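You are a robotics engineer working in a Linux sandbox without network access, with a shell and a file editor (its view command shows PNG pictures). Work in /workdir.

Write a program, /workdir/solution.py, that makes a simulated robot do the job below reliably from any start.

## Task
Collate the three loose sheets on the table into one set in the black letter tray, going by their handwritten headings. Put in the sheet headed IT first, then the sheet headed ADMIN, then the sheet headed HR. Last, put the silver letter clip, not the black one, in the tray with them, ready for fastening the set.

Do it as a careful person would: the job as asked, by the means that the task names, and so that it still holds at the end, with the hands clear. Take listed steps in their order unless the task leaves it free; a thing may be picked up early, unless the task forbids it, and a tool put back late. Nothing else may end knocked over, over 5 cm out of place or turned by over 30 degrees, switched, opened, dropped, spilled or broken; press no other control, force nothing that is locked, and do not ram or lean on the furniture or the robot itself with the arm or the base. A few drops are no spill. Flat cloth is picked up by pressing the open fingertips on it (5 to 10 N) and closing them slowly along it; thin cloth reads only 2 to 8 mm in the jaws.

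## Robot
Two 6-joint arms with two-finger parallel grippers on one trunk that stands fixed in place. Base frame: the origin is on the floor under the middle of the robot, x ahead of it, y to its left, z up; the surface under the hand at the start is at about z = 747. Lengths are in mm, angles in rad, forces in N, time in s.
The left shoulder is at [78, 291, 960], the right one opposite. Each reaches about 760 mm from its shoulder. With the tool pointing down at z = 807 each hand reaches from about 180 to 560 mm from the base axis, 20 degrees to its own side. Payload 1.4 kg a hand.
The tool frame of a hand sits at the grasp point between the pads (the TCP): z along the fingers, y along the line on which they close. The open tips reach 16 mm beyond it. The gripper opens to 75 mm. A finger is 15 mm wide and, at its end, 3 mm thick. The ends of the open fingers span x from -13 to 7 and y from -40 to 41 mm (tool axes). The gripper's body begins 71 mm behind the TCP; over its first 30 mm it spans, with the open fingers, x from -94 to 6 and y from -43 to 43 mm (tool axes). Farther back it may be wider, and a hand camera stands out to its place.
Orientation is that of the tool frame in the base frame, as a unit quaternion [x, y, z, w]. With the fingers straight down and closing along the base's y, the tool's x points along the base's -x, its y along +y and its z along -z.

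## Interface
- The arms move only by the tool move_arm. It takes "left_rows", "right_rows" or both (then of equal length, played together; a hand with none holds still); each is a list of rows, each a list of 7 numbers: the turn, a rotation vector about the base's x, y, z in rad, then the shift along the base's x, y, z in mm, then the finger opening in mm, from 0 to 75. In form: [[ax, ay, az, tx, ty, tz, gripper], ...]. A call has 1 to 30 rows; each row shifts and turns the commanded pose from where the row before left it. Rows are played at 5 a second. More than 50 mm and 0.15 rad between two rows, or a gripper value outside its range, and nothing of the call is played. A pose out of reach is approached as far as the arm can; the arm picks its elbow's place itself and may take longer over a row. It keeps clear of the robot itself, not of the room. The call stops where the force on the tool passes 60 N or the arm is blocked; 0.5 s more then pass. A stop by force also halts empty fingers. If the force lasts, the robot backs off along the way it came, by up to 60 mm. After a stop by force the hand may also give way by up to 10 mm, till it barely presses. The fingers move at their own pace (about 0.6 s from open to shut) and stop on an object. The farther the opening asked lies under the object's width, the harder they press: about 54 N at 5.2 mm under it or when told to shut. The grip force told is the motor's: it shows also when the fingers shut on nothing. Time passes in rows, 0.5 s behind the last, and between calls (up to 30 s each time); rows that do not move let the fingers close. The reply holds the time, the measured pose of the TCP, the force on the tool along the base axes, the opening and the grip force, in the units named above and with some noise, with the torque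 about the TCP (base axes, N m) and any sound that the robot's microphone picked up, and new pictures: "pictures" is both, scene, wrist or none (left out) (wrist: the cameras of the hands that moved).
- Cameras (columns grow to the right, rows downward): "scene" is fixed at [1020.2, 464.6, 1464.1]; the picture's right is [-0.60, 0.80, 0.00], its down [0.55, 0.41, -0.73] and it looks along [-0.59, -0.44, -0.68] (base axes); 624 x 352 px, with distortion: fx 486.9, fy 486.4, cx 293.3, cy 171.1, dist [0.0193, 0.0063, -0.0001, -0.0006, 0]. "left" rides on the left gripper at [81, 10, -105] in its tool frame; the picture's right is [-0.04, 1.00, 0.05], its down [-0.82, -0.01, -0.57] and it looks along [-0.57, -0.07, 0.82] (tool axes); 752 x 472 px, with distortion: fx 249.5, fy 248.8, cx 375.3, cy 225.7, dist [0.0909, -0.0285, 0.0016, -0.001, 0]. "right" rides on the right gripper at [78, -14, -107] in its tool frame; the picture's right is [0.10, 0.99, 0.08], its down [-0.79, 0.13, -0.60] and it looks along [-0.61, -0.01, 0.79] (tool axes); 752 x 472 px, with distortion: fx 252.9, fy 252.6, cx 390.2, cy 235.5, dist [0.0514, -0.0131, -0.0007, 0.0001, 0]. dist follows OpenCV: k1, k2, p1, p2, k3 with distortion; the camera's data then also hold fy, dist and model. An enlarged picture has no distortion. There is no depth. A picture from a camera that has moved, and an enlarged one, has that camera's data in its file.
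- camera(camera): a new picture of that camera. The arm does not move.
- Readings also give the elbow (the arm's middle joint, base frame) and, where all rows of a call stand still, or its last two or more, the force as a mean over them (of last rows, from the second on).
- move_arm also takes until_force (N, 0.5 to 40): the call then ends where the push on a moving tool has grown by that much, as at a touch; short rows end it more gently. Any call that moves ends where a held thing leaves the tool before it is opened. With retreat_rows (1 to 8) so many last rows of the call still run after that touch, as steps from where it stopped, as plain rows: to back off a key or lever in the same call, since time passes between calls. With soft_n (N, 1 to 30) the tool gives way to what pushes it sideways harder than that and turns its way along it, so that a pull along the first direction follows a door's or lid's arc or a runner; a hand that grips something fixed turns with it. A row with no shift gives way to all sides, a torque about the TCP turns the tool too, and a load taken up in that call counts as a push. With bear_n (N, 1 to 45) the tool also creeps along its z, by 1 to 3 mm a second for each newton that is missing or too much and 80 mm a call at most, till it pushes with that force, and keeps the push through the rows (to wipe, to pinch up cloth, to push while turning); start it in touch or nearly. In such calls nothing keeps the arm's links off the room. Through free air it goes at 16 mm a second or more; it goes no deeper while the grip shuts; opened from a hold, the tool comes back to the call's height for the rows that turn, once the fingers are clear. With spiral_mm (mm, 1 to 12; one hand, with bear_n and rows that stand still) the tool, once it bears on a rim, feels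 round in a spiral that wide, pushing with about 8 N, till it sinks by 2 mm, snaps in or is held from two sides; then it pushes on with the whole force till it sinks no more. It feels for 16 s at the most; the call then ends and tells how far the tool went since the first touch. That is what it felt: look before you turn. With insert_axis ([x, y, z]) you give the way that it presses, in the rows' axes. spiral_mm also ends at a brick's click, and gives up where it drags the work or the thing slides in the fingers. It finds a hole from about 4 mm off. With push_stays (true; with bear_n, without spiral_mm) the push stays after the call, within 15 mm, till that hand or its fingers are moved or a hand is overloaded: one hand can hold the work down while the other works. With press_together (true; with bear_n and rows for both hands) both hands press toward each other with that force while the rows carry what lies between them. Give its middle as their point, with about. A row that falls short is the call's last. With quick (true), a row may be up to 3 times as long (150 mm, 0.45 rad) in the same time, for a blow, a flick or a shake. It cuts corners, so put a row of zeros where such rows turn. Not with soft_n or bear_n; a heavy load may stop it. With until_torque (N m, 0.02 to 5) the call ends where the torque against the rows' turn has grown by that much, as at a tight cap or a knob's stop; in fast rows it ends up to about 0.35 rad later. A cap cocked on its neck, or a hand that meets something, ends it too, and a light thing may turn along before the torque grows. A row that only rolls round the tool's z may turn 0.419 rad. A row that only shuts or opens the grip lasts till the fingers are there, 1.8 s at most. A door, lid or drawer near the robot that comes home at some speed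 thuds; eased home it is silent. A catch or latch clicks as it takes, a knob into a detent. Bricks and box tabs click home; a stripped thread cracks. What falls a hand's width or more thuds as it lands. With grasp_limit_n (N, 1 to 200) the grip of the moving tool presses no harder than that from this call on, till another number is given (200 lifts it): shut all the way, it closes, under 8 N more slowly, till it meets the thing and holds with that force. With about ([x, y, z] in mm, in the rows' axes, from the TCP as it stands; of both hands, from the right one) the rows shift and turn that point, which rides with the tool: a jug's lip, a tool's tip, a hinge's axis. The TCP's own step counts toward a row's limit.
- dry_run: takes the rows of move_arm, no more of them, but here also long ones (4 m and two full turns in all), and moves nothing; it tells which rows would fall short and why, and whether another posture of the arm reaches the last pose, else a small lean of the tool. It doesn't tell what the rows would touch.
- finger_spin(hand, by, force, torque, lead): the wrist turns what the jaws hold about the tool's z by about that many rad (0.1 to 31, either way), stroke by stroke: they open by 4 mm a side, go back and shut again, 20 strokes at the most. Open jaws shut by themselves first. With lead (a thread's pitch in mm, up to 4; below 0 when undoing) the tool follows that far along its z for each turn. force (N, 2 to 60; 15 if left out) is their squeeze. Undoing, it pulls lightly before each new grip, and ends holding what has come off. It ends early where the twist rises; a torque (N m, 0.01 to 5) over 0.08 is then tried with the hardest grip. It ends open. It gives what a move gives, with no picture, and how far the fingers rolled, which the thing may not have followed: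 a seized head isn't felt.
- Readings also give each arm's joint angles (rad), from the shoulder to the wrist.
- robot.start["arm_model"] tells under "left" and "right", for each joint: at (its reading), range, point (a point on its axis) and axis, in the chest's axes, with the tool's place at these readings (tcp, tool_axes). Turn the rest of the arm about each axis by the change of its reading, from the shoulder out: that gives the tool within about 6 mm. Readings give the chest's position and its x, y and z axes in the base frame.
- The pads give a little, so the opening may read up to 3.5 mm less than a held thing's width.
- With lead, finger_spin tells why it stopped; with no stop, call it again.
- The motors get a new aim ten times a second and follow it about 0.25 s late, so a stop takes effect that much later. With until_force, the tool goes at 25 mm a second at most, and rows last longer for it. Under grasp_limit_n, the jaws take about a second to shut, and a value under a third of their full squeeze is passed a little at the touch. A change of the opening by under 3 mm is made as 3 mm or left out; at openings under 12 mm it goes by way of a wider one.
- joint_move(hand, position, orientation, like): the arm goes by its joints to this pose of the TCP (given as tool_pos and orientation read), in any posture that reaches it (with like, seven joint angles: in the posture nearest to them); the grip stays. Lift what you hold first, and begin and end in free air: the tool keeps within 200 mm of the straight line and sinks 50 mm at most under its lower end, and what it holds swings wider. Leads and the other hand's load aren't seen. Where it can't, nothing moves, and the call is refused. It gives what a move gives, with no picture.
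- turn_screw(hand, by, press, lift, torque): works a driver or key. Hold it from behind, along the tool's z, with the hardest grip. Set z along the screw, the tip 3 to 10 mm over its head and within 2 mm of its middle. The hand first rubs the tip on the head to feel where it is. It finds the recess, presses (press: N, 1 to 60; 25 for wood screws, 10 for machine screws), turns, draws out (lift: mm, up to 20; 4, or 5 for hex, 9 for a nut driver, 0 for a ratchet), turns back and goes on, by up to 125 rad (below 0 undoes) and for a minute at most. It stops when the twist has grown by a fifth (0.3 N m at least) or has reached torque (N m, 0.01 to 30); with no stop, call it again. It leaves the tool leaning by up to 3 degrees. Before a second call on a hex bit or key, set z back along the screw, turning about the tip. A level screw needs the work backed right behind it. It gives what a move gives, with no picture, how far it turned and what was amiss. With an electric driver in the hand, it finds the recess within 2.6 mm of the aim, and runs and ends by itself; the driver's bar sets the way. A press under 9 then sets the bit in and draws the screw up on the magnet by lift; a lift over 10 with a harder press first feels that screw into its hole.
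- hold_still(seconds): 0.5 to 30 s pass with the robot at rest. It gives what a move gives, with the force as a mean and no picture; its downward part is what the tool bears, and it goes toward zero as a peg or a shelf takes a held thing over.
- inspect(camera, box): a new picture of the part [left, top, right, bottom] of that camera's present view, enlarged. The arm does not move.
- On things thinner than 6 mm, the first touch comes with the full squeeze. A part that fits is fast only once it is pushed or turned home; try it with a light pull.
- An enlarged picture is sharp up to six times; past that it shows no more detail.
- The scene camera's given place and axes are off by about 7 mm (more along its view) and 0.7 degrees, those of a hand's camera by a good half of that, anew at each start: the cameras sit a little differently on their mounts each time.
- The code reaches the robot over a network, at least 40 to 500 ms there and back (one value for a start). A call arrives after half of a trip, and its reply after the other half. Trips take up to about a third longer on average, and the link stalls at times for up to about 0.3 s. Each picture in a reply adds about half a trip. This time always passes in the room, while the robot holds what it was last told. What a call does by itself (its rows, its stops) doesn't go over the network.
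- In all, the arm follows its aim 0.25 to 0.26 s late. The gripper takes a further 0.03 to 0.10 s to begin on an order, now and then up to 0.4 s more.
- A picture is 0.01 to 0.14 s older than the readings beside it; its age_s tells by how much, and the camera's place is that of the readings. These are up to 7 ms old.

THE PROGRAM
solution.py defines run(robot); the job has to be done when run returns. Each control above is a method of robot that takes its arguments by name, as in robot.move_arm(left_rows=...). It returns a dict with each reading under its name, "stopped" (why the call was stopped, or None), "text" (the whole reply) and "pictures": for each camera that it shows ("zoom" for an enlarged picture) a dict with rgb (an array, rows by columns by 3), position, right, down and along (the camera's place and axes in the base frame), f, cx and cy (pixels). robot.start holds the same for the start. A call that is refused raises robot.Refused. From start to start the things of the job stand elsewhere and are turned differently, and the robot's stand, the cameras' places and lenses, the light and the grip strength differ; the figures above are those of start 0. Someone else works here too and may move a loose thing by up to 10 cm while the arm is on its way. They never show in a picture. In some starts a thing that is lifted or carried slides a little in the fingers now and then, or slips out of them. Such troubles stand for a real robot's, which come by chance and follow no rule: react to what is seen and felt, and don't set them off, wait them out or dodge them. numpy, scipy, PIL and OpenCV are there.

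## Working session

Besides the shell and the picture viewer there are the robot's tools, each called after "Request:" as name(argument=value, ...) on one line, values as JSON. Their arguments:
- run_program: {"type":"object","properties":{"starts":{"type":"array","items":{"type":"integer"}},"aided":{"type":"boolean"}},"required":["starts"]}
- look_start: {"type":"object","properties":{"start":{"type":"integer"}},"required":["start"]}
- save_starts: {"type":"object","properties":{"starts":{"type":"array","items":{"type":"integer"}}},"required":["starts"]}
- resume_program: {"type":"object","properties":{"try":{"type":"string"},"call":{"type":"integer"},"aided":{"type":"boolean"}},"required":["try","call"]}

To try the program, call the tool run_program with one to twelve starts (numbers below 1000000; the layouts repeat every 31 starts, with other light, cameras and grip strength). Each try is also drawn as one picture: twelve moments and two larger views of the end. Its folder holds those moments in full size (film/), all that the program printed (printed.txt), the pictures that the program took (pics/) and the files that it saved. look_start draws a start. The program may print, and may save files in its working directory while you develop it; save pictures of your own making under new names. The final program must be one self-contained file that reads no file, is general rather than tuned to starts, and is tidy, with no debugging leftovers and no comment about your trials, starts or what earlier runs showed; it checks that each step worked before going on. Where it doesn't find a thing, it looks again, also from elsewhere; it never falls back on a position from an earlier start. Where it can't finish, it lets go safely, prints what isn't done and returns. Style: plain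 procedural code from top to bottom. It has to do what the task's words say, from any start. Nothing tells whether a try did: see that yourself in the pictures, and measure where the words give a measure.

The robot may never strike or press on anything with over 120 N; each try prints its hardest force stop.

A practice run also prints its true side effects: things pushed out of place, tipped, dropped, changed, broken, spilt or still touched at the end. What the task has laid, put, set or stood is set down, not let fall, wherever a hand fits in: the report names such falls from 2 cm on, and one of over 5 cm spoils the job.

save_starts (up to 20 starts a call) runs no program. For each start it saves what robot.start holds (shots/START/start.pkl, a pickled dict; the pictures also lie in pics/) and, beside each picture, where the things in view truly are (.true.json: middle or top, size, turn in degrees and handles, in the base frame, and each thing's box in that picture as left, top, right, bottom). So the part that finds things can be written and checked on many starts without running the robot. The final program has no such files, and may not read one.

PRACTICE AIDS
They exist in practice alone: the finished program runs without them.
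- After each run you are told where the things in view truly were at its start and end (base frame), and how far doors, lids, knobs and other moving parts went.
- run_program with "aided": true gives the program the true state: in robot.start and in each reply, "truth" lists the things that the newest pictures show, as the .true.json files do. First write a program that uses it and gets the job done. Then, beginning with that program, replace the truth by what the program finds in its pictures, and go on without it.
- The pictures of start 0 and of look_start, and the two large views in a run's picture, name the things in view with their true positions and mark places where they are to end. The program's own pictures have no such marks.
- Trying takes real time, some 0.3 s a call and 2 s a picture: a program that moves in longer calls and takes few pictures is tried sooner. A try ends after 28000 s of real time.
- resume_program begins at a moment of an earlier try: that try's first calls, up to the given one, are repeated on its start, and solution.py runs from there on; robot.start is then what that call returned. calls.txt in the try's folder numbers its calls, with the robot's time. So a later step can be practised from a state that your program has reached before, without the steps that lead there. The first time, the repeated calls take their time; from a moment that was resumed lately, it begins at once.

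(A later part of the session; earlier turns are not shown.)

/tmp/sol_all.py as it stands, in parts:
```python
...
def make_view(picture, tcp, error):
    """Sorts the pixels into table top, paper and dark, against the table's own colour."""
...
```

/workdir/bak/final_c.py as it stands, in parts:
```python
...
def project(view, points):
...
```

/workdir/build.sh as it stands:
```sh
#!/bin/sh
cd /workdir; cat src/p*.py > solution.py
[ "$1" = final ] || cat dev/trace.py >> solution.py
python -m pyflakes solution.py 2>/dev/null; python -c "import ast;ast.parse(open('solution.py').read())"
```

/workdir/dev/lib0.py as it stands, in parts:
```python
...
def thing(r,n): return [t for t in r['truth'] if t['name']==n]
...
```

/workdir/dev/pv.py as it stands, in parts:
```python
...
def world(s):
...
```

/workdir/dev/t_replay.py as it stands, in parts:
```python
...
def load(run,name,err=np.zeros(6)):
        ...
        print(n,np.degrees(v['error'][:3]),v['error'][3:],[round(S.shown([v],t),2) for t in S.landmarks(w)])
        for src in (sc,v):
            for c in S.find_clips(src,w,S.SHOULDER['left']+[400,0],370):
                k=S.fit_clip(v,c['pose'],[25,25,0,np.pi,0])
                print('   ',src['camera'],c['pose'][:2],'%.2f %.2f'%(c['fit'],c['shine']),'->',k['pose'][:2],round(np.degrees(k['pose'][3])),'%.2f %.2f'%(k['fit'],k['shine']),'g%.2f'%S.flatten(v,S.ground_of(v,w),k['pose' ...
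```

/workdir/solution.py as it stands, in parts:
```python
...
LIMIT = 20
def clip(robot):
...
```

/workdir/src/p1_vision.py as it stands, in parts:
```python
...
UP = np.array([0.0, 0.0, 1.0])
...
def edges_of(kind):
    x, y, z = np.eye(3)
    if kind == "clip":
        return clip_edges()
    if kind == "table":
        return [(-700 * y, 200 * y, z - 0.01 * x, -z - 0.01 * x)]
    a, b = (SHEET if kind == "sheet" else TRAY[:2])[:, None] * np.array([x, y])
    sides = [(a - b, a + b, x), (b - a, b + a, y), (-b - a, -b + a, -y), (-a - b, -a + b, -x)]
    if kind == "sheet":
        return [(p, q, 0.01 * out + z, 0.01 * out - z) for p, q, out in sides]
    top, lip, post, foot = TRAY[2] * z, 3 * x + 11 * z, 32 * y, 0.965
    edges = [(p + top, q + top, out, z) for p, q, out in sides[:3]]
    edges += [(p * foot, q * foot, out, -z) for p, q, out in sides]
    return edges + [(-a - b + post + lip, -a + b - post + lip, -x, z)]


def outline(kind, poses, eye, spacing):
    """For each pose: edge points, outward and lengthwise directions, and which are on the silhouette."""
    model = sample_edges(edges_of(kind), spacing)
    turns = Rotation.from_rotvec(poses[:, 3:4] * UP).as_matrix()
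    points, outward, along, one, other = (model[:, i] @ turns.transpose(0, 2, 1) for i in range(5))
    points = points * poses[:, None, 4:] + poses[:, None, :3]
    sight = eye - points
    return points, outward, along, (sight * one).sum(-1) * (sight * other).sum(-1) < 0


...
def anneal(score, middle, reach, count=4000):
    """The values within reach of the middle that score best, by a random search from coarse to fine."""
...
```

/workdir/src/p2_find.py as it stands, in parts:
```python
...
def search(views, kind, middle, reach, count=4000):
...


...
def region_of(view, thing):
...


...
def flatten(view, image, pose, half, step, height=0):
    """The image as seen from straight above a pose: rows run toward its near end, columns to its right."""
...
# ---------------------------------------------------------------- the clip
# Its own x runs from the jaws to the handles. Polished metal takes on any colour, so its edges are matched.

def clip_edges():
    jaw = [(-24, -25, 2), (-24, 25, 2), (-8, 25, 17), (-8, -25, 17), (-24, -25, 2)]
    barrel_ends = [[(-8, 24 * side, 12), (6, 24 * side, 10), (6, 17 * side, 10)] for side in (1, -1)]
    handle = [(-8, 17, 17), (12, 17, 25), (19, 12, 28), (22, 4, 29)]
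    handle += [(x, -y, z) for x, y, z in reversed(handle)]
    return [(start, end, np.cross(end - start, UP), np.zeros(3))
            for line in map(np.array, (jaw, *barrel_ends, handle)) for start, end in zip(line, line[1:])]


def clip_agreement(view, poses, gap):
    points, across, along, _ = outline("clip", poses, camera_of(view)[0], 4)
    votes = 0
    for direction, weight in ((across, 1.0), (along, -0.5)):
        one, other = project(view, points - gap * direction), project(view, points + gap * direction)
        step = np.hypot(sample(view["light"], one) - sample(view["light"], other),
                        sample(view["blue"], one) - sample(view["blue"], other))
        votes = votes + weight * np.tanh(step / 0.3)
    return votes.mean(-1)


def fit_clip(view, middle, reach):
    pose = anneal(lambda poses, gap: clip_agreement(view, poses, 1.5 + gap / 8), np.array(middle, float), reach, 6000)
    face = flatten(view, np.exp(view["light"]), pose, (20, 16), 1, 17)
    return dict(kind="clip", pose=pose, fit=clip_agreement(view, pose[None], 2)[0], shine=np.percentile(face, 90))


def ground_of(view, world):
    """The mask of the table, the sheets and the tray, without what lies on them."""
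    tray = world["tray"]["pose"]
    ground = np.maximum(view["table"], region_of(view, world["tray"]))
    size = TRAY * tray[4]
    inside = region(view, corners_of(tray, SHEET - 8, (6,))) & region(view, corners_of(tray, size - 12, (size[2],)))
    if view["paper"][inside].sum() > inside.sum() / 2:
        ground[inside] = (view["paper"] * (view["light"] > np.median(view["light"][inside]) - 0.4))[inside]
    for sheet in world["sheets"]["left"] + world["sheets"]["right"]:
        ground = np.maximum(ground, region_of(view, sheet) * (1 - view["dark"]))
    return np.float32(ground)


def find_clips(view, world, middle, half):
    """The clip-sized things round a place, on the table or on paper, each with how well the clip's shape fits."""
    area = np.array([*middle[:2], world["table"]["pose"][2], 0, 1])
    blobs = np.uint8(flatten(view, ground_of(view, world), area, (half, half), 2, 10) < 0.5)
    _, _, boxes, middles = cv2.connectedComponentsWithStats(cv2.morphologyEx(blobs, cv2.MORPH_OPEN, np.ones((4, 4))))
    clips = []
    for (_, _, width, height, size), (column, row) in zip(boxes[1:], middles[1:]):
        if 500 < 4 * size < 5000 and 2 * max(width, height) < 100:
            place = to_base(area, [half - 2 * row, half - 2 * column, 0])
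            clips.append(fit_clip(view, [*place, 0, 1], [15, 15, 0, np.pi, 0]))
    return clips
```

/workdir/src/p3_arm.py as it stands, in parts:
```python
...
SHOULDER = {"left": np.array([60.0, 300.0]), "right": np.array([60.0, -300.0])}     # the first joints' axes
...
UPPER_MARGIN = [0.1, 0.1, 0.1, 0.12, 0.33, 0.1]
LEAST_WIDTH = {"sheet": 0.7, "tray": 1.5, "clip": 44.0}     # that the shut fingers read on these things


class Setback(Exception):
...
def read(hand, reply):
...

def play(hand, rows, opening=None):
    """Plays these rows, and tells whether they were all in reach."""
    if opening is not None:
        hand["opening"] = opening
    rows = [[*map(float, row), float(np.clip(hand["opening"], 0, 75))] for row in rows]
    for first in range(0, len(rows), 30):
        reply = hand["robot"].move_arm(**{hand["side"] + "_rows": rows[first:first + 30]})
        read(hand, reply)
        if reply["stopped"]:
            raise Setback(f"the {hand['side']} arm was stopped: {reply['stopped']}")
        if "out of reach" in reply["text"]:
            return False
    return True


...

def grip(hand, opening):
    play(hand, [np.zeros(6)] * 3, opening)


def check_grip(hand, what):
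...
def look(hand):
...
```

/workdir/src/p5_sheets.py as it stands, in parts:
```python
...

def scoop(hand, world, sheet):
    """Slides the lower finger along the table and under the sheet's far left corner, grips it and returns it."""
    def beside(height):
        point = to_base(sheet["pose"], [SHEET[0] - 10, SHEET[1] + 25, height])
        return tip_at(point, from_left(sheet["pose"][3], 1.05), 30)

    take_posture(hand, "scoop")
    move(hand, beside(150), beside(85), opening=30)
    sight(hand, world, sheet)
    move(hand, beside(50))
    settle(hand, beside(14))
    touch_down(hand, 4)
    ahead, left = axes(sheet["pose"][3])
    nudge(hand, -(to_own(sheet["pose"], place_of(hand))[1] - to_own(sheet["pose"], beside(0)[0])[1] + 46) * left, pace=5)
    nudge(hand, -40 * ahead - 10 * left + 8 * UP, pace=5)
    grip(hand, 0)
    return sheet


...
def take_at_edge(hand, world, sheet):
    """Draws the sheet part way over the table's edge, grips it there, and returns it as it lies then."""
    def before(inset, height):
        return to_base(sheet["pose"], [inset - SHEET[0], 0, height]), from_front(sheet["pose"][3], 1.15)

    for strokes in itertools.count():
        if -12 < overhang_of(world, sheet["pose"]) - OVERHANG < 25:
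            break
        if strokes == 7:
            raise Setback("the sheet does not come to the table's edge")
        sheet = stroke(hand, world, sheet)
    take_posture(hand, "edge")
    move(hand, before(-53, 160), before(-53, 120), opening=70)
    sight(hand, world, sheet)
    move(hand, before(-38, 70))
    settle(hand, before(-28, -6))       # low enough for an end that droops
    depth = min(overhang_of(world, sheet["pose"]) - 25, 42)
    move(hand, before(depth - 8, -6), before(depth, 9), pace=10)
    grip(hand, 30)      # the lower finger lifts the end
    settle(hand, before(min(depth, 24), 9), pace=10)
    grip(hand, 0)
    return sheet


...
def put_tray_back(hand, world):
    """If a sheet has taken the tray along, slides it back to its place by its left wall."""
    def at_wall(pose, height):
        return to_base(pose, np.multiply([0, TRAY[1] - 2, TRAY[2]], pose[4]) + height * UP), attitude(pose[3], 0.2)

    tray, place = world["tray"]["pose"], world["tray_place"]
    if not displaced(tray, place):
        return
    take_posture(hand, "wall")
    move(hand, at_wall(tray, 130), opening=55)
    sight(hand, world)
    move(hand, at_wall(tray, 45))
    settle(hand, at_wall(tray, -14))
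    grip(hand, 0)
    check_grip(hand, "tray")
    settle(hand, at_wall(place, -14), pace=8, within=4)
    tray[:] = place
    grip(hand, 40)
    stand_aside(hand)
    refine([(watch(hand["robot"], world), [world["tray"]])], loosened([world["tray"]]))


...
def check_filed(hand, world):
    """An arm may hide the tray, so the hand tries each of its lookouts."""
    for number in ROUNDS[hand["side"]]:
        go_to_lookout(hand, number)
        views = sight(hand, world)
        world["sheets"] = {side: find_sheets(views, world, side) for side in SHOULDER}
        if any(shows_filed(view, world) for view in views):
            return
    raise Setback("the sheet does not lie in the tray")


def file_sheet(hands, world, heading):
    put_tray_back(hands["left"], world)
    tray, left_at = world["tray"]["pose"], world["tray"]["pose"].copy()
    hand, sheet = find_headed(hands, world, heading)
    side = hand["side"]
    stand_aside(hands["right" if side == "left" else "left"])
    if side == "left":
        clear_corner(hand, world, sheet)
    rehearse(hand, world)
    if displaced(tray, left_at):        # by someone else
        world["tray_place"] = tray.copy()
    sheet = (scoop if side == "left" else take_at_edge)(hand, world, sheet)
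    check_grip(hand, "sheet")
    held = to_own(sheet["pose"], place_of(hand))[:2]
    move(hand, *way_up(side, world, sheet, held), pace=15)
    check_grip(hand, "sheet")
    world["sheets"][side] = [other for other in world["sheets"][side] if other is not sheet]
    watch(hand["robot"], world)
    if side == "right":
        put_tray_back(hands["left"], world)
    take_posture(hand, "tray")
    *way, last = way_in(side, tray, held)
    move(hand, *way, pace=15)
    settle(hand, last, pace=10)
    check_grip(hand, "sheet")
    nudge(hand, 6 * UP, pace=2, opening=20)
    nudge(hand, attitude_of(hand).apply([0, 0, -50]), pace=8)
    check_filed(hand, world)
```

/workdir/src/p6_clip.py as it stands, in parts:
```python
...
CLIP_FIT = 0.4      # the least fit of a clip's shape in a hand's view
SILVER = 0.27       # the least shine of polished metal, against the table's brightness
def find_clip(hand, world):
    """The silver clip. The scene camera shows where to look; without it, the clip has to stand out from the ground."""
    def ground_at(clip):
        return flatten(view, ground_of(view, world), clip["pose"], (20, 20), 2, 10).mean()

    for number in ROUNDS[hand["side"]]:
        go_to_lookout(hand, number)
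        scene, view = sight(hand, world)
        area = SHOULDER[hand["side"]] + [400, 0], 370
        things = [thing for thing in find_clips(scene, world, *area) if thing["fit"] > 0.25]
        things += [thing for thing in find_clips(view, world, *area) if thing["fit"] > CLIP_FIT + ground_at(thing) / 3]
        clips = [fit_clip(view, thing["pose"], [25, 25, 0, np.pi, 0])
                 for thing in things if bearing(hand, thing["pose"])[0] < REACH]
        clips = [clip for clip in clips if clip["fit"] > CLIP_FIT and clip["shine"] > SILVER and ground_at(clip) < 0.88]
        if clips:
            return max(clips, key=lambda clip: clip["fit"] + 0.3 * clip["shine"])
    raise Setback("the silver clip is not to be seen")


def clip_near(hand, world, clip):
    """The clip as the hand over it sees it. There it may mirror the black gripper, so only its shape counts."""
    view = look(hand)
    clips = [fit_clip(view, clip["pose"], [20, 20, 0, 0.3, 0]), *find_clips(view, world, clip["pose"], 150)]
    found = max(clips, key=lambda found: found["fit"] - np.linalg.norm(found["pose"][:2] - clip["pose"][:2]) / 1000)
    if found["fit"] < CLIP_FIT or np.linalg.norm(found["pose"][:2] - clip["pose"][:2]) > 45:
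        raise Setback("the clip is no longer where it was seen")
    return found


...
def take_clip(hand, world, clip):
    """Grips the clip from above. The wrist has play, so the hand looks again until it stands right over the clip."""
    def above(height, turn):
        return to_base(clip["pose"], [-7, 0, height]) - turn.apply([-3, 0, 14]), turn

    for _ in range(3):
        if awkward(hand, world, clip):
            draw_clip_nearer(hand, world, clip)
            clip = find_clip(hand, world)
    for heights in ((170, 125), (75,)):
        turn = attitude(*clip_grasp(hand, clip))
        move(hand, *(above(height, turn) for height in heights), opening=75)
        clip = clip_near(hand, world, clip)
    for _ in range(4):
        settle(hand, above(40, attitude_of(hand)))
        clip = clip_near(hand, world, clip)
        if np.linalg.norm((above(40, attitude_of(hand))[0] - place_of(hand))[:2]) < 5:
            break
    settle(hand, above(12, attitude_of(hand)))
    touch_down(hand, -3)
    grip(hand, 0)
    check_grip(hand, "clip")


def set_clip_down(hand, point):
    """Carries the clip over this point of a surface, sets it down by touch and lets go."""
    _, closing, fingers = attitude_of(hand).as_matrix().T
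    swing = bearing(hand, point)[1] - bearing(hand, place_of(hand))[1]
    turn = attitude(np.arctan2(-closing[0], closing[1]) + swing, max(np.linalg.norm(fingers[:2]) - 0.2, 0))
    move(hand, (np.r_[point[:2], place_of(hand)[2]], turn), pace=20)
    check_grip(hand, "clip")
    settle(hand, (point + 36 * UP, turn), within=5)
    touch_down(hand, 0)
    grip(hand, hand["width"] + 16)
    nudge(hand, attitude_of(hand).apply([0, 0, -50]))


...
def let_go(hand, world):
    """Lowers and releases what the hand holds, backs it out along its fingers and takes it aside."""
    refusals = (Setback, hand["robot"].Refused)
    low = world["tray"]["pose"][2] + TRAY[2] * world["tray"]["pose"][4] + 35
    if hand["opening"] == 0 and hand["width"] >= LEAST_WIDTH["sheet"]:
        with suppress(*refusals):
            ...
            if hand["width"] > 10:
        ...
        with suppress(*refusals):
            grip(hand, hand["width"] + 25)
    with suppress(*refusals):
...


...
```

Request:
resume_program(try="049_start1030", call=226, aided=true)

```text
start 1030: the program ran to its end; ended at 428 s after 11 calls; force stops 0; side effects: none; picture: runs/057_start1030/film.png
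truly, at the start (base frame, mm): document middle [289.0, 273.0, 755.0], its own corners [[108.0, 287.0, 757.0], [216.0, 107.0, 757.0], [471.0, 259.0, 755.0], [363.0, 439.0, 761.0]], 100% lying open; tray top [506.0, 110.0, 759.0], turned -43.0 degrees; document middle [716.0, -60.0, 756.0], its own corners [[565.0, -161.0, 756.0], [761.0, -236.0, 755.0], [867.0, 41.0, 756.0], [671.0, 116.0, 761.0]], 100% lying open; document middle [772.0, -16.0, 755.0], its own corners [[608.0, -95.0, 755.0], [791.0, -197.0, 757.0], [936.0, 62.0, 758.0], [753.0, 164.0, 759.0]], 100% lying open; letter clip middle [499.0, 402.0, 763.0], turned 132.0 degrees; silver clip jaw middle [504.0, 407.0, 768.0], turned to -0.0 degrees (shut 0.0, open 30.0); letter tray middle [506.0, 110.0, 788.0], turned -43.0 degrees
truly, at the end (base frame, mm): document middle [516.0, 102.0, 760.0], its own corners [[341.0, 55.0, 760.0], [502.0, -79.0, 760.0], [692.0, 150.0, 759.0], [530.0, 283.0, 769.0]], 100% lying open; tray top [509.0, 107.0, 759.0], turned -43.0 degrees; document middle [510.0, 103.0, 760.0], its own corners [[333.0, 63.0, 761.0], [489.0, -77.0, 759.0], [688.0, 144.0, 759.0], [532.0, 283.0, 769.0]], 100% lying open; document middle [520.0, 113.0, 761.0], its own corners [[341.0, 77.0, 761.0], [493.0, -67.0, 762.0], [698.0, 148.0, 762.0], [546.0, 292.0, 772.0]], 100% lying open; letter clip middle [502.0, 399.0, 763.0], turned 131.0 degrees; silver clip jaw middle [508.0, 403.0, 768.0], turned to -0.0 degrees (shut 0.0, open 30.0); letter tray middle [509.0, 107.0, 788.0], turned -43.0 degrees
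truly, parts that move: silver clip jaw turns from 0 (shut) to 30 (open) degrees: -0 at the start, -0 to -0 on the way, -0 at the end
74.6 [498.0, 398.7, 771.7] ([499.0, 402.0, 763.0], 132.0)
shut 49.2 19.0 ([501.0, 398.0, 763.0], 132.0)
up 49.2 [494.2, 395.3, 867.4] ([498.0, 397.0, 857.0], 132.0)
down 49.2 [498.7, 396.8, 771.9] ([502.0, 398.0, 764.0], 132.0)
open 65.2 ([502.0, 399.0, 763.0], 131.0)
up 65.2 ([502.0, 399.0, 763.0], 131.0)
```

```bash
cd /workdir && cp bak/final_c.py solution.py; export OMP_NUM_THREADS=1; python dev/t_replay.py 049_start1038 264_right 377 380 383 386; cat > dev/t_crop.py <<'EOF'
import sys,cv2,numpy as np
sys.path.insert(0,'/workdir/dev'); from t_replay import *
run=sys.argv[1]; P=np.array(eval(sys.argv[2]),float); ims=[]
for n in sys.argv[3:]:
    v=load(run,n); u=S.project(v,P).astype(int); r=25 if 'scene' in n else 45
    a=np.pad(v['picture']['rgb'],((r,r),(r,r),(0,0)))[u[1]:u[1]+2*r,u[0]:u[0]+2*r]; g=np.pad(np.uint8(v['table']*255),r)[u[1]:u[1]+2*r,u[0]:u[0]+2*r]
    ims.append(np.vstack([cv2.resize(a[...,::-1],(270,270),interpolation=cv2.INTER_CUBIC),cv2.resize(np.dstack([g]*3),(270,270))]))
cv2.imwrite('v/a.png',np.hstack(ims))
EOF
python dev/t_crop.py 049_start1038 503,512,765 377_scene 378_left 381_left 384_left 387_left; grep -n -E "clips|Setback|TRUE" runs/031_start112/log.txt | tail -32 | sed 's/\[\[.*\]\]1.0//' | cut -c1-170
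```

```text
[('tray', array([502.9, 113.6, 741.6,   0.8,   1.1])), ('table', array([337.2, -99.8, 741.6,   0.9,   1. ]))]
377 [-0.2  0.3  0.8] [ 1.7 -4.8 -0.5] [np.float64(0.71), np.float64(0.0)]
380 [-0.5  0.6  0.4] [-0.1  5.1  2.2] [np.float64(0.71), np.float64(0.21)]
383 [-0.9 -0.   0.3] [ 2.  -1.7  2.7] [np.float64(0.4), np.float64(0.37)]
386 [0.5 0.3 0.6] [-4.5  2.4  2.9] [np.float64(0.65), np.float64(0.07)]
223:## TRUE take_at_edge [520,43,752] 39  ([637.0, 373.0, 759.0], 252.0)
236:## TRUE file_sheet [520,43,752] 39  ([637.0, 373.0, 759.0], 252.0)
241:## clips find_clip v63 clip(629,370,757 -101.3) fit0.45 shine0.59 hand [50,-293,255]
243:## clips clip_near v64 clip(634,372,757 -108.1) fit0.70 shine0.65 hand [-4,9,134]
245:## clips clip_near v65 clip(633,373,757 -107.2) fit0.69 shine0.54 hand [-4,10,63]
264:## TRUE draw_clip_nearer [520,43,752] 39  ([561.0, 330.0, 759.0], 264.0)
268:## clips find_clip v69 clip(555,327,757 -94.8) fit0.57 shine0.33 hand [-34,-220,254]
270:## clips clip_near v70 clip(566,321,757 -96.1) fit0.60 shine0.69 hand [-13,-12,134]
272:## clips clip_near v71 clip(566,319,757 -98.4) fit0.60 shine0.59 hand [-7,1,75]
279:## clips clip_near v72 clip(564,318,757 -101.2) fit0.62 shine0.60 hand [-8,0,39]
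297:## TRUE take_clip [520,43,752] 39  ([566.0, 330.0, 760.0], 262.0)
299:Setback: the left arm was stopped: stopped in row 5 (left hand): the held thing left the tool; the commanded pose is now the measured one
309:## clips find_clip v80 clip(611,246,757 142.3) fit0.52 shine0.64 hand [235,62,231]
311:## clips clip_near v81 clip(621,229,757 144.4) fit0.51 shine0.47 hand [2,-9,131]
313:## clips clip_near v82 clip(612,242,757 131.5) fit0.47 shine0.56 hand [-27,-7,65]
336:## TRUE draw_clip_nearer [481,104,752] 53  ([632.0, 253.0, 763.0], -41.0)
341:## clips find_clip v87 clip(628,250,757 178.1) fit0.44 shine0.75 hand [294,-128,255]
343:## clips clip_near v88 clip(629,252,757 142.0) fit0.59 shine0.45 hand [-16,-7,138]
345:## clips clip_near v89 clip(630,252,757 137.8) fit0.52 shine0.64 hand [-17,-2,61]
368:## TRUE draw_clip_nearer [405,148,752] 67  ([635.0, 271.0, 763.0], -39.0)
373:## clips find_clip v94 clip(615,270,757 164.0) fit0.56 shine0.51 hand [297,-34,253]
375:## clips clip_near v95 clip(633,273,757 141.8) fit0.58 shine0.53 hand [-4,8,139]
377:## clips clip_near v96 clip(634,273,757 144.1) fit0.46 shine0.70 hand [-17,-1,61]
397:## TRUE draw_clip_nearer [316,156,752] 83  ([609.0, 293.0, 763.0], -11.0)
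402:## clips find_clip v101 clip(591,290,757 -191.7) fit0.62 shine0.55 hand [268,-36,254]
404:## clips clip_near v102 clip(585,289,757 170.0) fit0.51 shine0.73 hand [-13,-2,136]
406:## clips clip_near v103 clip(588,288,757 173.0) fit0.59 shine0.70 hand [-10,-1,73]
410:## clips clip_near v104 clip(597,291,757 164.2) fit0.59 shine0.78 hand [1,4,42]
412:## clips clip_near v105 clip(593,287,757 171.9) fit0.59 shine0.72 hand [-10,-2,39]
427:## TRUE take_clip [316,156,752] 83  ([609.0, 291.0, 763.0], -9.0)
454:## clips find_clip v113 clip(296,133,757 101.1) fit0.57 shine0.50 hand [198,-138,226]
456:## TRUE add_clip [316,156,752] 83  ([301.0, 109.0, 768.0], -47.0)Traceback (most recent call last):
  File "/workdir/dev/t_crop.py", line 7, in <module>
    ims.append(np.vstack([cv2.resize(a[...,::-1],(270,270),interpolation=cv2.INTER_CUBIC),cv2.resize(np.dstack([g]*3),(270,270))]))
                          ~~~~~~~~~~^^^^^^^^^^^^^^^^^^^^^^^^^^^^^^^^^^^^^^^^^^^^^^^^^^^^^
cv2.error: OpenCV(4.12.0) /io/opencv/modules/imgproc/src/resize.cpp:4208: error: (-215:Assertion failed) !ssize.empty() in function 'resize'
```

View /workdir/v/a.png

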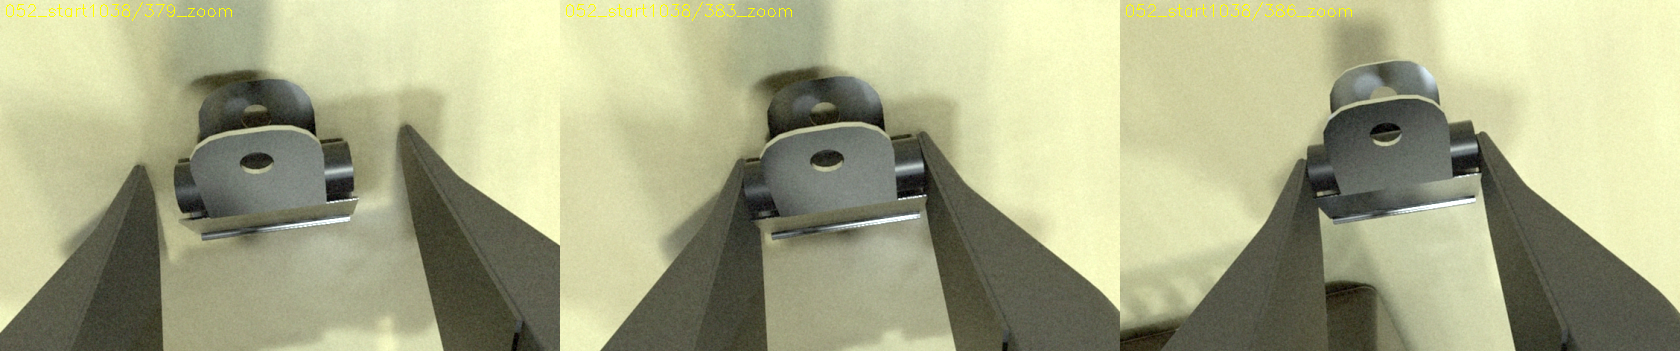

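```bash
cd /workdir && export OMP_NUM_THREADS=1; sed -i "s/g=np.pad(np.uint8(v\['table'\]\*255),r)/g=np.pad(np.uint8(v['table']*(255-120*(v['light']<-0.35))),r)/" dev/t_crop.py; python dev/t_crop.py 049_start1038 503,512,765 377_scene 378_left 384_left 387_left
```

```text
(no output)
```

View /workdir/v/a.png

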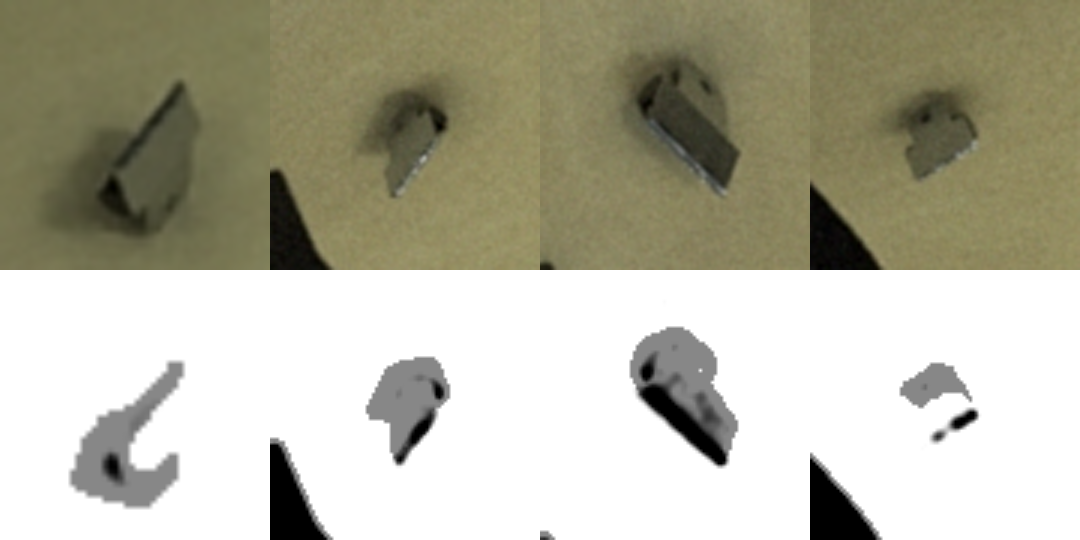

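```bash
cd /workdir && export OMP_NUM_THREADS=1 && cat > /tmp/e.py <<'EOF'
def edit(f, *pairs):
    s = open('src/' + f).read()
    for a, b in pairs:
        assert s.count(a) == 1, (f, a, s.count(a))
        s = s.replace(a, b)
    open('src/' + f, 'w').write(s)
edit('p1_vision.py',
 ('''    if kind == "clip":
        return clip_edges()''', '''    if kind in CLIP_STANCES:
        return clip_edges(kind)'''))
edit('p2_find.py',
 ('''so its edges are matched.

def clip_edges():''', '''so its edges are matched.

CLIP_STANCES = {    # pitch and shift of its shape; after a fall it may stand on its handles
    "lying clip": (0.0, (0, 0, 0)),
    "standing clip": (1.6, (-15, 0, 23)),
}


def clip_edges(kind):'''),
 ('''    return [(start, end, np.cross(end - start, UP), np.zeros(3))
            for line in map(np.array, (jaw, *barrel_ends, handle)) for start, end in zip(line, line[1:])]''',
  '''    pitch, shift = CLIP_STANCES[kind]
    lines = [Rotation.from_euler("y", pitch).apply(line) + shift for line in (jaw, *barrel_ends, handle)]
    return [(start, end, np.cross(end - start, UP), np.zeros(3)) for line in lines for start, end in zip(line, line[1:])]'''),
 ('def clip_agreement(view, poses, gap):', 'def clip_agreement(view, kind, poses, gap):'),
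 ('outline("clip", poses', 'outline(kind, poses'),
 ('''def fit_clip(view, middle, reach):
    pose = anneal(lambda poses, gap: clip_agreement(view, poses, 1.5 + gap / 8), np.array(middle, float), reach, 6000)''',
  '''def fit_clip(view, kind, middle, reach):
    pose = anneal(lambda poses, gap: clip_agreement(view, kind, poses, 1.5 + gap / 8), np.array(middle, float), reach, 6000)'''),
 ('dict(kind="clip", pose=pose, fit=clip_agreement(view, pose[None], 2)[0]', 'dict(kind=kind, pose=pose, fit=clip_agreement(view, kind, pose[None], 2)[0]'),
 ('''def ground_of(view, world):
    """The mask of the table, the sheets and the tray, without what lies on them."""
    tray = world["tray"]["pose"]
    ground = np.maximum(view["table"], region_of(view, world["tray"]))''',
  '''def ground_of(view, world, kind):
    """The mask of the table, the sheets and the tray, without a clip of this kind on them."""
    tray, ground = world["tray"]["pose"], view["table"]
    if kind == "standing clip":     # it mirrors the table, and shows only as a dim spot
        ground = ground * (cv2.morphologyEx(view["light"], cv2.MORPH_BLACKHAT, np.ones((61, 61))) < 0.3)
    ground = np.maximum(ground, region_of(view, world["tray"]))'''),
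 ('def find_clips(view, world, middle, half):', 'def find_clips(view, world, kind, middle, half):'),
 ('flatten(view, ground_of(view, world), area', 'flatten(view, ground_of(view, world, kind), area'),
 ('fit_clip(view, [*place, 0, 1]', 'fit_clip(view, kind, [*place, 0, 1]'))
edit('p3_arm.py',
 ('''on these things
''', '''on these things
SQUEEZE = {"sheet": 200, "tray": 200, "clip": 20}           # under more, the clip's thin edges stick in the pads
'''),
 ('def play(hand, rows, opening=None):', 'def play(hand, rows, opening=None, **options):'),
 ('rows[first:first + 30]})', 'rows[first:first + 30]}, **options)'),
 ('''def grip(hand, opening):
    play(hand, [np.zeros(6)] * 3, opening)
''', '''def open_to(hand, opening):
    play(hand, [np.zeros(6)] * 3, opening)


def grip(hand, what):
    play(hand, [np.zeros(6)] * 3, 0, grasp_limit_n=SQUEEZE[what])
    check_grip(hand, what)
'''))
edit('p5_sheets.py',
 ('''pace=5)
    grip(hand, 0)''', '''pace=5)
    grip(hand, "sheet")'''),
 ('grip(hand, 30)      #', 'open_to(hand, 30)       #'),
 ('''pace=10)
    grip(hand, 0)''', '''pace=10)
    grip(hand, "sheet")'''),
 ('''    grip(hand, 0)
    check_grip(hand, "tray")''', '''    grip(hand, "tray")'''),
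 ('grip(hand, 40)', 'open_to(hand, 40)'),
 ('''(hand, world, sheet)
    check_grip(hand, "sheet")
''', '''(hand, world, sheet)
'''))
edit('p6_clip.py',
 ('ground_of(view, world), clip', 'ground_of(view, world, kind), clip'),
 ('''    for number in ROUNDS[hand["side"]]:''', '''    for kind, number in itertools.product(CLIP_STANCES, ROUNDS[hand["side"]]):'''),
 ('area = SHOULDER[hand["side"]] + [400, 0], 370', 'sought = world, kind, SHOULDER[hand["side"]] + [400, 0], 370'),
 ('find_clips(scene, world, *area)', 'find_clips(scene, *sought)'),
 ('find_clips(view, world, *area)', 'find_clips(view, *sought)'),
 ('fit_clip(view, thing["pose"]', 'fit_clip(view, kind, thing["pose"]'),
 ('''    view = look(hand)
    clips = [fit_clip(view, clip["pose"], [20, 20, 0, 0.3, 0]), *find_clips(view, world, clip["pose"], 150)]''',
  '''    view, kind = look(hand), clip["kind"]
    clips = [fit_clip(view, kind, clip["pose"], [20, 20, 0, 0.3, 0]), *find_clips(view, world, kind, clip["pose"], 150)]'''),
 ('''    grip(hand, 0)
    check_grip(hand, "clip")''', '''    grip(hand, "clip")'''),
 ('grip(hand, hand["width"] + 16)', 'open_to(hand, hand["width"] + 16)'),
 ('grip(hand, hand["width"] + 25)', 'open_to(hand, hand["width"] + 25)'))
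EOF
python /tmp/e.py && sed -n 1,7p /tmp/e.py > dev/edit.py && sed -i '7d' dev/edit.py && ./build.sh final && grep -n "[ (]grip(" solution.py
python - <<'EOF'
s=open('dev/t_replay.py').read()
s=s.replace("for src in (sc,v):","for src,kind in [(a,b) for b in S.CLIP_STANCES for a in (sc,v)]:").replace("S.find_clips(src,w,","S.find_clips(src,w,kind,").replace("S.fit_clip(v,c","S.fit_clip(v,kind,c").replace("S.ground_of(v,w)","S.ground_of(v,w,kind)").replace("print('   ',src","print('   ',kind,src")
open('dev/t_replay.py','w').write(s)
EOF
python dev/t_replay.py 049_start1038 264_right 377 380 383 386
```

```text
568:def grip(hand, what):
799:    grip(hand, "sheet")
882:    grip(hand, "sheet")
940:    grip(hand, "tray")
1101:    grip(hand, "clip")
[('tray', array([502.9, 113.6, 741.6,   0.8,   1.1])), ('table', array([337.2, -99.8, 741.6,   0.9,   1. ]))]
377 [-0.2  0.3  0.8] [ 1.7 -4.8 -0.5] [np.float64(0.71), np.float64(0.0)]
    standing clip scene [500.4 522.2] 0.35 0.86 -> [501.  518.5] 79 0.34 0.90 g0.15
    standing clip left [501.2 518.8] 0.34 0.90 -> [501.2 518.7] 79 0.34 0.90 g0.15
380 [-0.5  0.6  0.4] [-0.2  5.1  2.2] [np.float64(0.71), np.float64(0.21)]
    standing clip scene [503.6 519.3] 0.33 0.76 -> [479.  490.9] -33 0.09 0.00 g0.09
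    standing clip scene [434.6 249.8] 0.34 0.63 -> [409.2 227. ] 294 0.42 0.62 g0.63
383 [-0.9 -0.   0.3] [ 2.  -1.7  2.7] [np.float64(0.4), np.float64(0.37)]
    standing clip scene [500.1 521.5] 0.34 0.83 -> [508.4 519.7] 75 0.54 0.90 g0.21
    standing clip scene [399.8 457.6] 0.11 0.81 -> [398.1 465.2] 203 0.15 0.81 g0.70
    standing clip left [508.5 519.7] 0.54 0.90 -> [508.5 519.6] 75 0.54 0.90 g0.21
386 [0.5 0.3 0.6] [-4.5  2.3  3. ] [np.float64(0.65), np.float64(0.07)]
    standing clip scene [499.7 522.4] 0.34 0.86 -> [492.5 506.2] -108 0.25 0.72 g0.09
    standing clip left [492.6 506.2] 0.25 0.72 -> [492.5 506.2] -108 0.25 0.72 g0.09
```

```bash
cd /workdir && export OMP_NUM_THREADS=1 && nproc && cat > dev/t_stand.py <<'EOF'
import sys,glob,re,pickle,numpy as np
from multiprocessing import Pool
sys.path.insert(0,'/workdir'); import solution as S
def one(a):
    run,n,true=a; out=[]
    ds=[pickle.load(open(f'{run}/view{k:03d}.pkl','rb')) for k in (n,n+1)]; w=ds[0]['world']
    sc,v=[S.make_view(d['picture'],d['tcp'],d['error']) for d in ds]; kind='standing clip'
    g=lambda c:S.flatten(v,S.ground_of(v,w,kind),c['pose'],(20,20),2,10).mean()
    for name,src in (('scene',sc),('hand',v)):
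        for c in S.find_clips(src,w,kind,S.SHOULDER['left']+[400,0],370):
            if c['fit']<=(0.25 if name=='scene' else 0.3+g(c)/3) or np.linalg.norm(c['pose'][:2]-S.SHOULDER['left'])>720: continue
            k=S.fit_clip(v,kind,c['pose'],[25,25,0,np.pi,0])
            if np.linalg.norm(k['pose'][:2]-true)>60 and k['fit']>0.33: out.append((run[5:],n,name,np.int32(c['pose'][:2]).tolist(),'%.2f'%c['fit'],np.int32(k['pose'][:2]).tolist(),'%.2f g%.2f'%(k['fit'],g(k))))
    return out
J=[]
for f in sorted(glob.glob('runs/04[4-8]_*/log.txt')+glob.glob('runs/039_*/log.txt')):
    L=open(f).read().split('\n')
    for i,l in enumerate(L):
        m=re.search(r' find_clip l v(\d+)',l)
        t=next((re.search(r'clip\((-?\d+),(-?\d+)',x) for x in L[i:] if 'clips find_clip' in x),None)
        if m and t: J.append((f[:-8],int(m[1]),np.array([int(t[1]),int(t[2])])))
print(len(J))
for o in Pool(4).map(one,J):
    for r in o: print(*r)
EOF
time python dev/t_stand.py
```

```text
1
159
039_start164 11 scene [490, 322] 0.35 [503, 314] 0.43 g0.94
039_start164 11 scene [403, 260] 0.36 [410, 238] 0.48 g1.00
039_start305 8 scene [289, 130] 0.33 [293, 137] 0.43 g0.89
039_start305 58 scene [445, -11] 0.40 [419, -13] 0.50 g1.00
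039_start305 58 scene [463, 330] 0.40 [478, 306] 0.45 g1.00
039_start305 65 scene [473, 319] 0.41 [472, 299] 0.46 g0.99
039_start305 65 scene [297, 11] 0.46 [317, 33] 0.35 g0.98
039_start305 69 scene [578, 167] 0.45 [609, 145] 0.35 g1.00
039_start305 69 scene [473, 317] 0.41 [498, 302] 0.55 g1.00
039_start305 69 scene [423, 258] 0.47 [440, 242] 0.50 g0.98
039_start305 69 scene [319, 130] 0.46 [346, 129] 0.45 g0.98
039_start329 62 scene [617, 243] 0.40 [628, 211] 0.45 g1.00
039_start337 8 scene [599, -6] 0.38 [583, 11] 0.52 g1.00
039_start337 8 scene [298, 167] 0.40 [312, 158] 0.48 g0.99
039_start337 60 scene [663, 82] 0.28 [647, 96] 0.45 g1.00
039_start337 60 scene [594, -18] 0.37 [567, -14] 0.45 g1.00
039_start337 60 hand [358, 221] 0.51 [358, 221] 0.51 g0.53
039_start337 67 scene [690, 105] 0.29 [674, 121] 0.48 g1.00
039_start337 67 scene [469, 339] 0.38 [476, 335] 0.48 g0.90
039_start337 67 hand [422, 137] 0.40 [421, 148] 0.45 g0.37
039_start337 67 hand [365, 231] 0.50 [387, 224] 0.54 g0.87
039_start337 71 hand [422, 138] 0.40 [420, 150] 0.45 g0.36
039_start349 64 scene [506, 227] 0.41 [530, 206] 0.52 g1.00
039_start349 64 hand [454, 71] 0.42 [436, 80] 0.46 g0.54
039_start349 68 scene [641, 79] 0.46 [673, 106] 0.45 g1.00
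039_start349 68 scene [451, 55] 0.33 [481, 26] 0.39 g0.57
039_start354 56 scene [648, 257] 0.31 [635, 247] 0.41 g1.00
039_start354 64 scene [655, 249] 0.31 [649, 232] 0.43 g1.00
039_start354 64 scene [587, 316] 0.31 [572, 305] 0.49 g1.00
039_start361 56 scene [487, 322] 0.31 [473, 308] 0.47 g0.79
039_start361 63 scene [487, 321] 0.31 [473, 309] 0.47 g0.81
039_start362 59 hand [334, 223] 0.51 [334, 223] 0.51 g0.55
039_start367 11 scene [631, 245] 0.36 [627, 248] 0.45 g1.00
039_start367 11 scene [462, 304] 0.36 [488, 290] 0.49 g1.00
039_start367 70 hand [427, 126] 0.42 [416, 134] 0.45 g0.40
039_start367 74 scene [306, 126] 0.37 [336, 147] 0.51 g0.95
044_start337 8 scene [599, -6] 0.38 [582, 11] 0.52 g1.00
044_start337 8 scene [297, 167] 0.40 [313, 157] 0.48 g0.99
044_start337 60 scene [587, -19] 0.36 [573, 2] 0.45 g1.00
044_start337 72 scene [661, 79] 0.30 [628, 98] 0.50 g1.00
044_start337 72 scene [595, -19] 0.37 [574, 1] 0.46 g1.00
044_start337 72 scene [469, 339] 0.37 [455, 319] 0.48 g0.97
044_start367 11 scene [632, 241] 0.37 [629, 247] 0.45 g1.00
044_start367 11 scene [461, 305] 0.36 [443, 292] 0.43 g0.98
044_start77 63 scene [602, 287] 0.26 [599, 292] 0.49 g1.00
044_start77 69 scene [641, 250] 0.27 [664, 234] 0.43 g1.00
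044_start77 76 scene [493, 75] 0.37 [463, 63] 0.50 g0.38
044_start77 76 hand [467, 49] 0.38 [463, 63] 0.50 g0.38
044_start77 80 scene [625, 265] 0.26 [601, 292] 0.48 g1.00
044_start77 88 scene [630, 261] 0.26 [643, 252] 0.43 g1.00
045_start1019 60 scene [379, 214] 0.32 [374, 203] 0.55 g0.82
045_start1019 60 hand [356, 216] 0.48 [374, 203] 0.55 g0.82
045_start1019 67 scene [380, 214] 0.32 [388, 215] 0.52 g0.94
045_start1019 67 hand [360, 216] 0.50 [380, 224] 0.53 g0.70
045_start150 8 scene [353, 194] 0.26 [378, 222] 0.49 g0.92
045_start150 56 scene [595, 272] 0.32 [580, 246] 0.43 g1.00
045_start150 63 scene [613, 256] 0.31 [600, 228] 0.45 g1.00
045_start355 90 hand [407, 185] 0.56 [407, 185] 0.56 g0.76
045_start367 8 scene [636, 237] 0.37 [658, 220] 0.46 g1.00
045_start367 8 scene [460, 301] 0.35 [442, 288] 0.44 g0.97
045_start367 67 hand [405, 239] 0.54 [405, 239] 0.54 g0.69
045_start66 60 scene [430, 196] 0.36 [433, 221] 0.49 g0.52
045_start66 67 scene [639, 208] 0.34 [620, 178] 0.46 g1.00
045_start66 71 scene [639, 209] 0.34 [638, 181] 0.41 g0.98
045_start66 71 scene [426, 193] 0.35 [432, 221] 0.50 g0.55
045_start66 81 scene [430, 197] 0.35 [432, 222] 0.49 g0.55
045_start66 92 scene [642, 206] 0.33 [637, 183] 0.40 g0.96
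045_start66 92 scene [576, 269] 0.33 [549, 266] 0.39 g0.95
045_start66 92 scene [436, 200] 0.36 [433, 221] 0.49 g0.55
045_start66 96 scene [639, 209] 0.33 [610, 187] 0.44 g1.00
046_start337 8 scene [603, -8] 0.38 [582, 11] 0.52 g1.00
046_start337 8 scene [299, 165] 0.39 [312, 158] 0.48 g0.99
046_start354 8 scene [372, 206] 0.25 [399, 222] 0.46 g0.92
046_start68 56 scene [643, 243] 0.32 [621, 215] 0.45 g1.00
046_start68 63 scene [642, 244] 0.32 [618, 217] 0.46 g1.00
046_start74 71 hand [393, 243] 0.52 [393, 243] 0.52 g0.61
046_start74 71 hand [357, 204] 0.52 [359, 177] 0.57 g0.89
047_start354 56 scene [649, 257] 0.31 [639, 243] 0.43 g1.00
047_start354 63 scene [649, 257] 0.31 [645, 236] 0.42 g1.00
048_start150 8 scene [353, 194] 0.26 [338, 185] 0.51 g0.90
048_start354 8 scene [375, 208] 0.25 [404, 223] 0.47 g0.92
048_start354 63 scene [613, 298] 0.32 [611, 282] 0.41 g1.00
048_start367 11 scene [631, 241] 0.36 [651, 228] 0.46 g1.00
048_start367 11 scene [461, 305] 0.35 [488, 291] 0.50 g1.00
real	7m40.788s
user	13m51.863s
sys	0m52.295s
```

```bash
cd /workdir && export OMP_NUM_THREADS=1 && cat dev/edit.py && PYTHONPATH=dev python - <<'EOF'
from edit import edit
edit('p2_find.py',
 ('''CLIP_STANCES = {    # pitch and shift of its shape; after a fall it may stand on its handles
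    "lying clip": (0.0, (0, 0, 0)),
    "standing clip": (1.6, (-15, 0, 23)),
}''', '''CLIP_STANCES = {    # how its shape is placed, how strong its edges are, and how much of it may look like the ground
    "lying clip": dict(pitch=0.0, shift=(0, 0, 0), contrast=0.3, faint=0.88),
    "standing clip": dict(pitch=1.6, shift=(-15, 0, 23), contrast=0.17, faint=0.3),     # on its handles, as after a fall
}'''),
 ('''    pitch, shift = CLIP_STANCES[kind]
    lines = [Rotation.from_euler("y", pitch).apply(line) + shift for''', '''    stance = CLIP_STANCES[kind]
    lines = [Rotation.from_euler("y", stance["pitch"]).apply(line) + stance["shift"] for'''),
 ('np.tanh(step / 0.3)', 'np.tanh(step / CLIP_STANCES[kind]["contrast"])'))
edit('p6_clip.py',
 ('''        clips = [clip for clip in clips if clip["fit"] > CLIP_FIT and clip["shine"] > SILVER and ground_at(clip) < 0.88]''',
  '''        clips = [clip for clip in clips
                 if clip["fit"] > CLIP_FIT and clip["shine"] > SILVER and ground_at(clip) < CLIP_STANCES[kind]["faint"]]'''))
EOF
./build.sh final; python dev/t_replay.py 049_start1038 264_right 377 380 383 386
cat > dev/only_clip.py <<'EOF'
def file_sheet(hands, world, heading): pass
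EOF
./build.sh && cat dev/only_clip.py >> solution.py
```

```text
def edit(f, *pairs):
    s = open('src/' + f).read()
    for a, b in pairs:
        assert s.count(a) == 1, (f, a, s.count(a))
        s = s.replace(a, b)
    open('src/' + f, 'w').write(s)
[('tray', array([502.9, 113.6, 741.6,   0.8,   1.1])), ('table', array([337.2, -99.8, 741.6,   0.9,   1. ]))]
377 [-0.2  0.3  0.8] [ 1.7 -4.8 -0.5] [np.float64(0.71), np.float64(0.0)]
    standing clip scene [506.3 518.4] 0.46 0.75 -> [502.5 519.2] 72 0.44 0.92 g0.16
    standing clip left [500.3 518.7] 0.44 0.91 -> [502.6 518.9] 72 0.44 0.91 g0.15
380 [-0.5  0.6  0.4] [-0.2  5.1  2.2] [np.float64(0.71), np.float64(0.21)]
    standing clip scene [506.3 518.5] 0.46 0.76 -> [482.9 490.7] -33 0.13 0.00 g0.09
    standing clip scene [435.1 249.7] 0.45 0.63 -> [409.1 226.6] 294 0.56 0.62 g0.63
383 [-0.9 -0.   0.3] [ 2.  -1.7  2.7] [np.float64(0.4), np.float64(0.37)]
    standing clip scene [506.1 518.5] 0.46 0.75 -> [508.8 519.5] 78 0.63 0.90 g0.21
    standing clip scene [400.1 457.6] 0.18 0.81 -> [398.  465.1] -156 0.25 0.81 g0.70
    standing clip left [508.8 519.7] 0.63 0.90 -> [508.8 519.7] 77 0.63 0.90 g0.22
386 [0.5 0.3 0.6] [-4.5  2.3  3. ] [np.float64(0.65), np.float64(0.07)]
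    standing clip scene [506.2 518.4] 0.46 0.75 -> [492.6 506.2] -108 0.38 0.72 g0.09
    standing clip left [492.7 506.2] 0.38 0.72 -> [492.7 506.2] -108 0.38 0.72 g0.09
```

Request:
resume_program(try="049_start1038", call=343, aided=true)

```text
start 1038: the program ran to its end; ended at 818 s after 184 calls; force stops 0; side effects: none; picture: runs/058_start1038/film.png
truly, at the start (base frame, mm): document middle [287.0, 274.0, 741.0], its own corners [[105.0, 281.0, 742.0], [219.0, 105.0, 742.0], [468.0, 267.0, 745.0], [354.0, 443.0, 746.0]], 100% lying open; tray top [509.0, 122.0, 744.0], turned -41.0 degrees; document middle [728.0, -41.0, 741.0], its own corners [[582.0, -148.0, 742.0], [781.0, -215.0, 740.0], [875.0, 67.0, 741.0], [676.0, 133.0, 746.0]], 100% lying open; document middle [780.0, 9.0, 740.0], its own corners [[620.0, -77.0, 740.0], [808.0, -171.0, 742.0], [940.0, 95.0, 743.0], [753.0, 188.0, 744.0]], 100% lying open; letter clip middle [554.0, 477.0, 748.0], turned 35.0 degrees; letter tray middle [509.0, 122.0, 774.0], turned -41.0 degrees; silver clip jaw middle [558.0, 471.0, 753.0], turned to -0.0 degrees (shut 0.0, open 30.0)
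truly, at the end (base frame, mm): document middle [510.0, 119.0, 745.0], its own corners [[331.0, 85.0, 746.0], [483.0, -61.0, 745.0], [688.0, 154.0, 745.0], [538.0, 297.0, 753.0]], 100% lying open; tray top [504.0, 110.0, 744.0], turned -43.0 degrees; document middle [516.0, 129.0, 746.0], its own corners [[336.0, 100.0, 746.0], [483.0, -50.0, 746.0], [696.0, 157.0, 746.0], [549.0, 307.0, 752.0]], 100% lying open; document middle [514.0, 126.0, 747.0], its own corners [[334.0, 97.0, 746.0], [482.0, -52.0, 748.0], [693.0, 156.0, 749.0], [545.0, 305.0, 756.0]], 100% lying open; letter clip middle [464.0, 104.0, 753.0], turned 106.0 degrees; silver clip jaw middle [471.0, 106.0, 758.0], turned to -0.0 degrees (shut 0.0, open 30.0); letter tray middle [504.0, 110.0, 774.0], turned -43.0 degrees
truly, parts that move: silver clip jaw turns from 0 (shut) to 30 (open) degrees: -0 at the start, -0 to -0 on the way, -0 at the end
```

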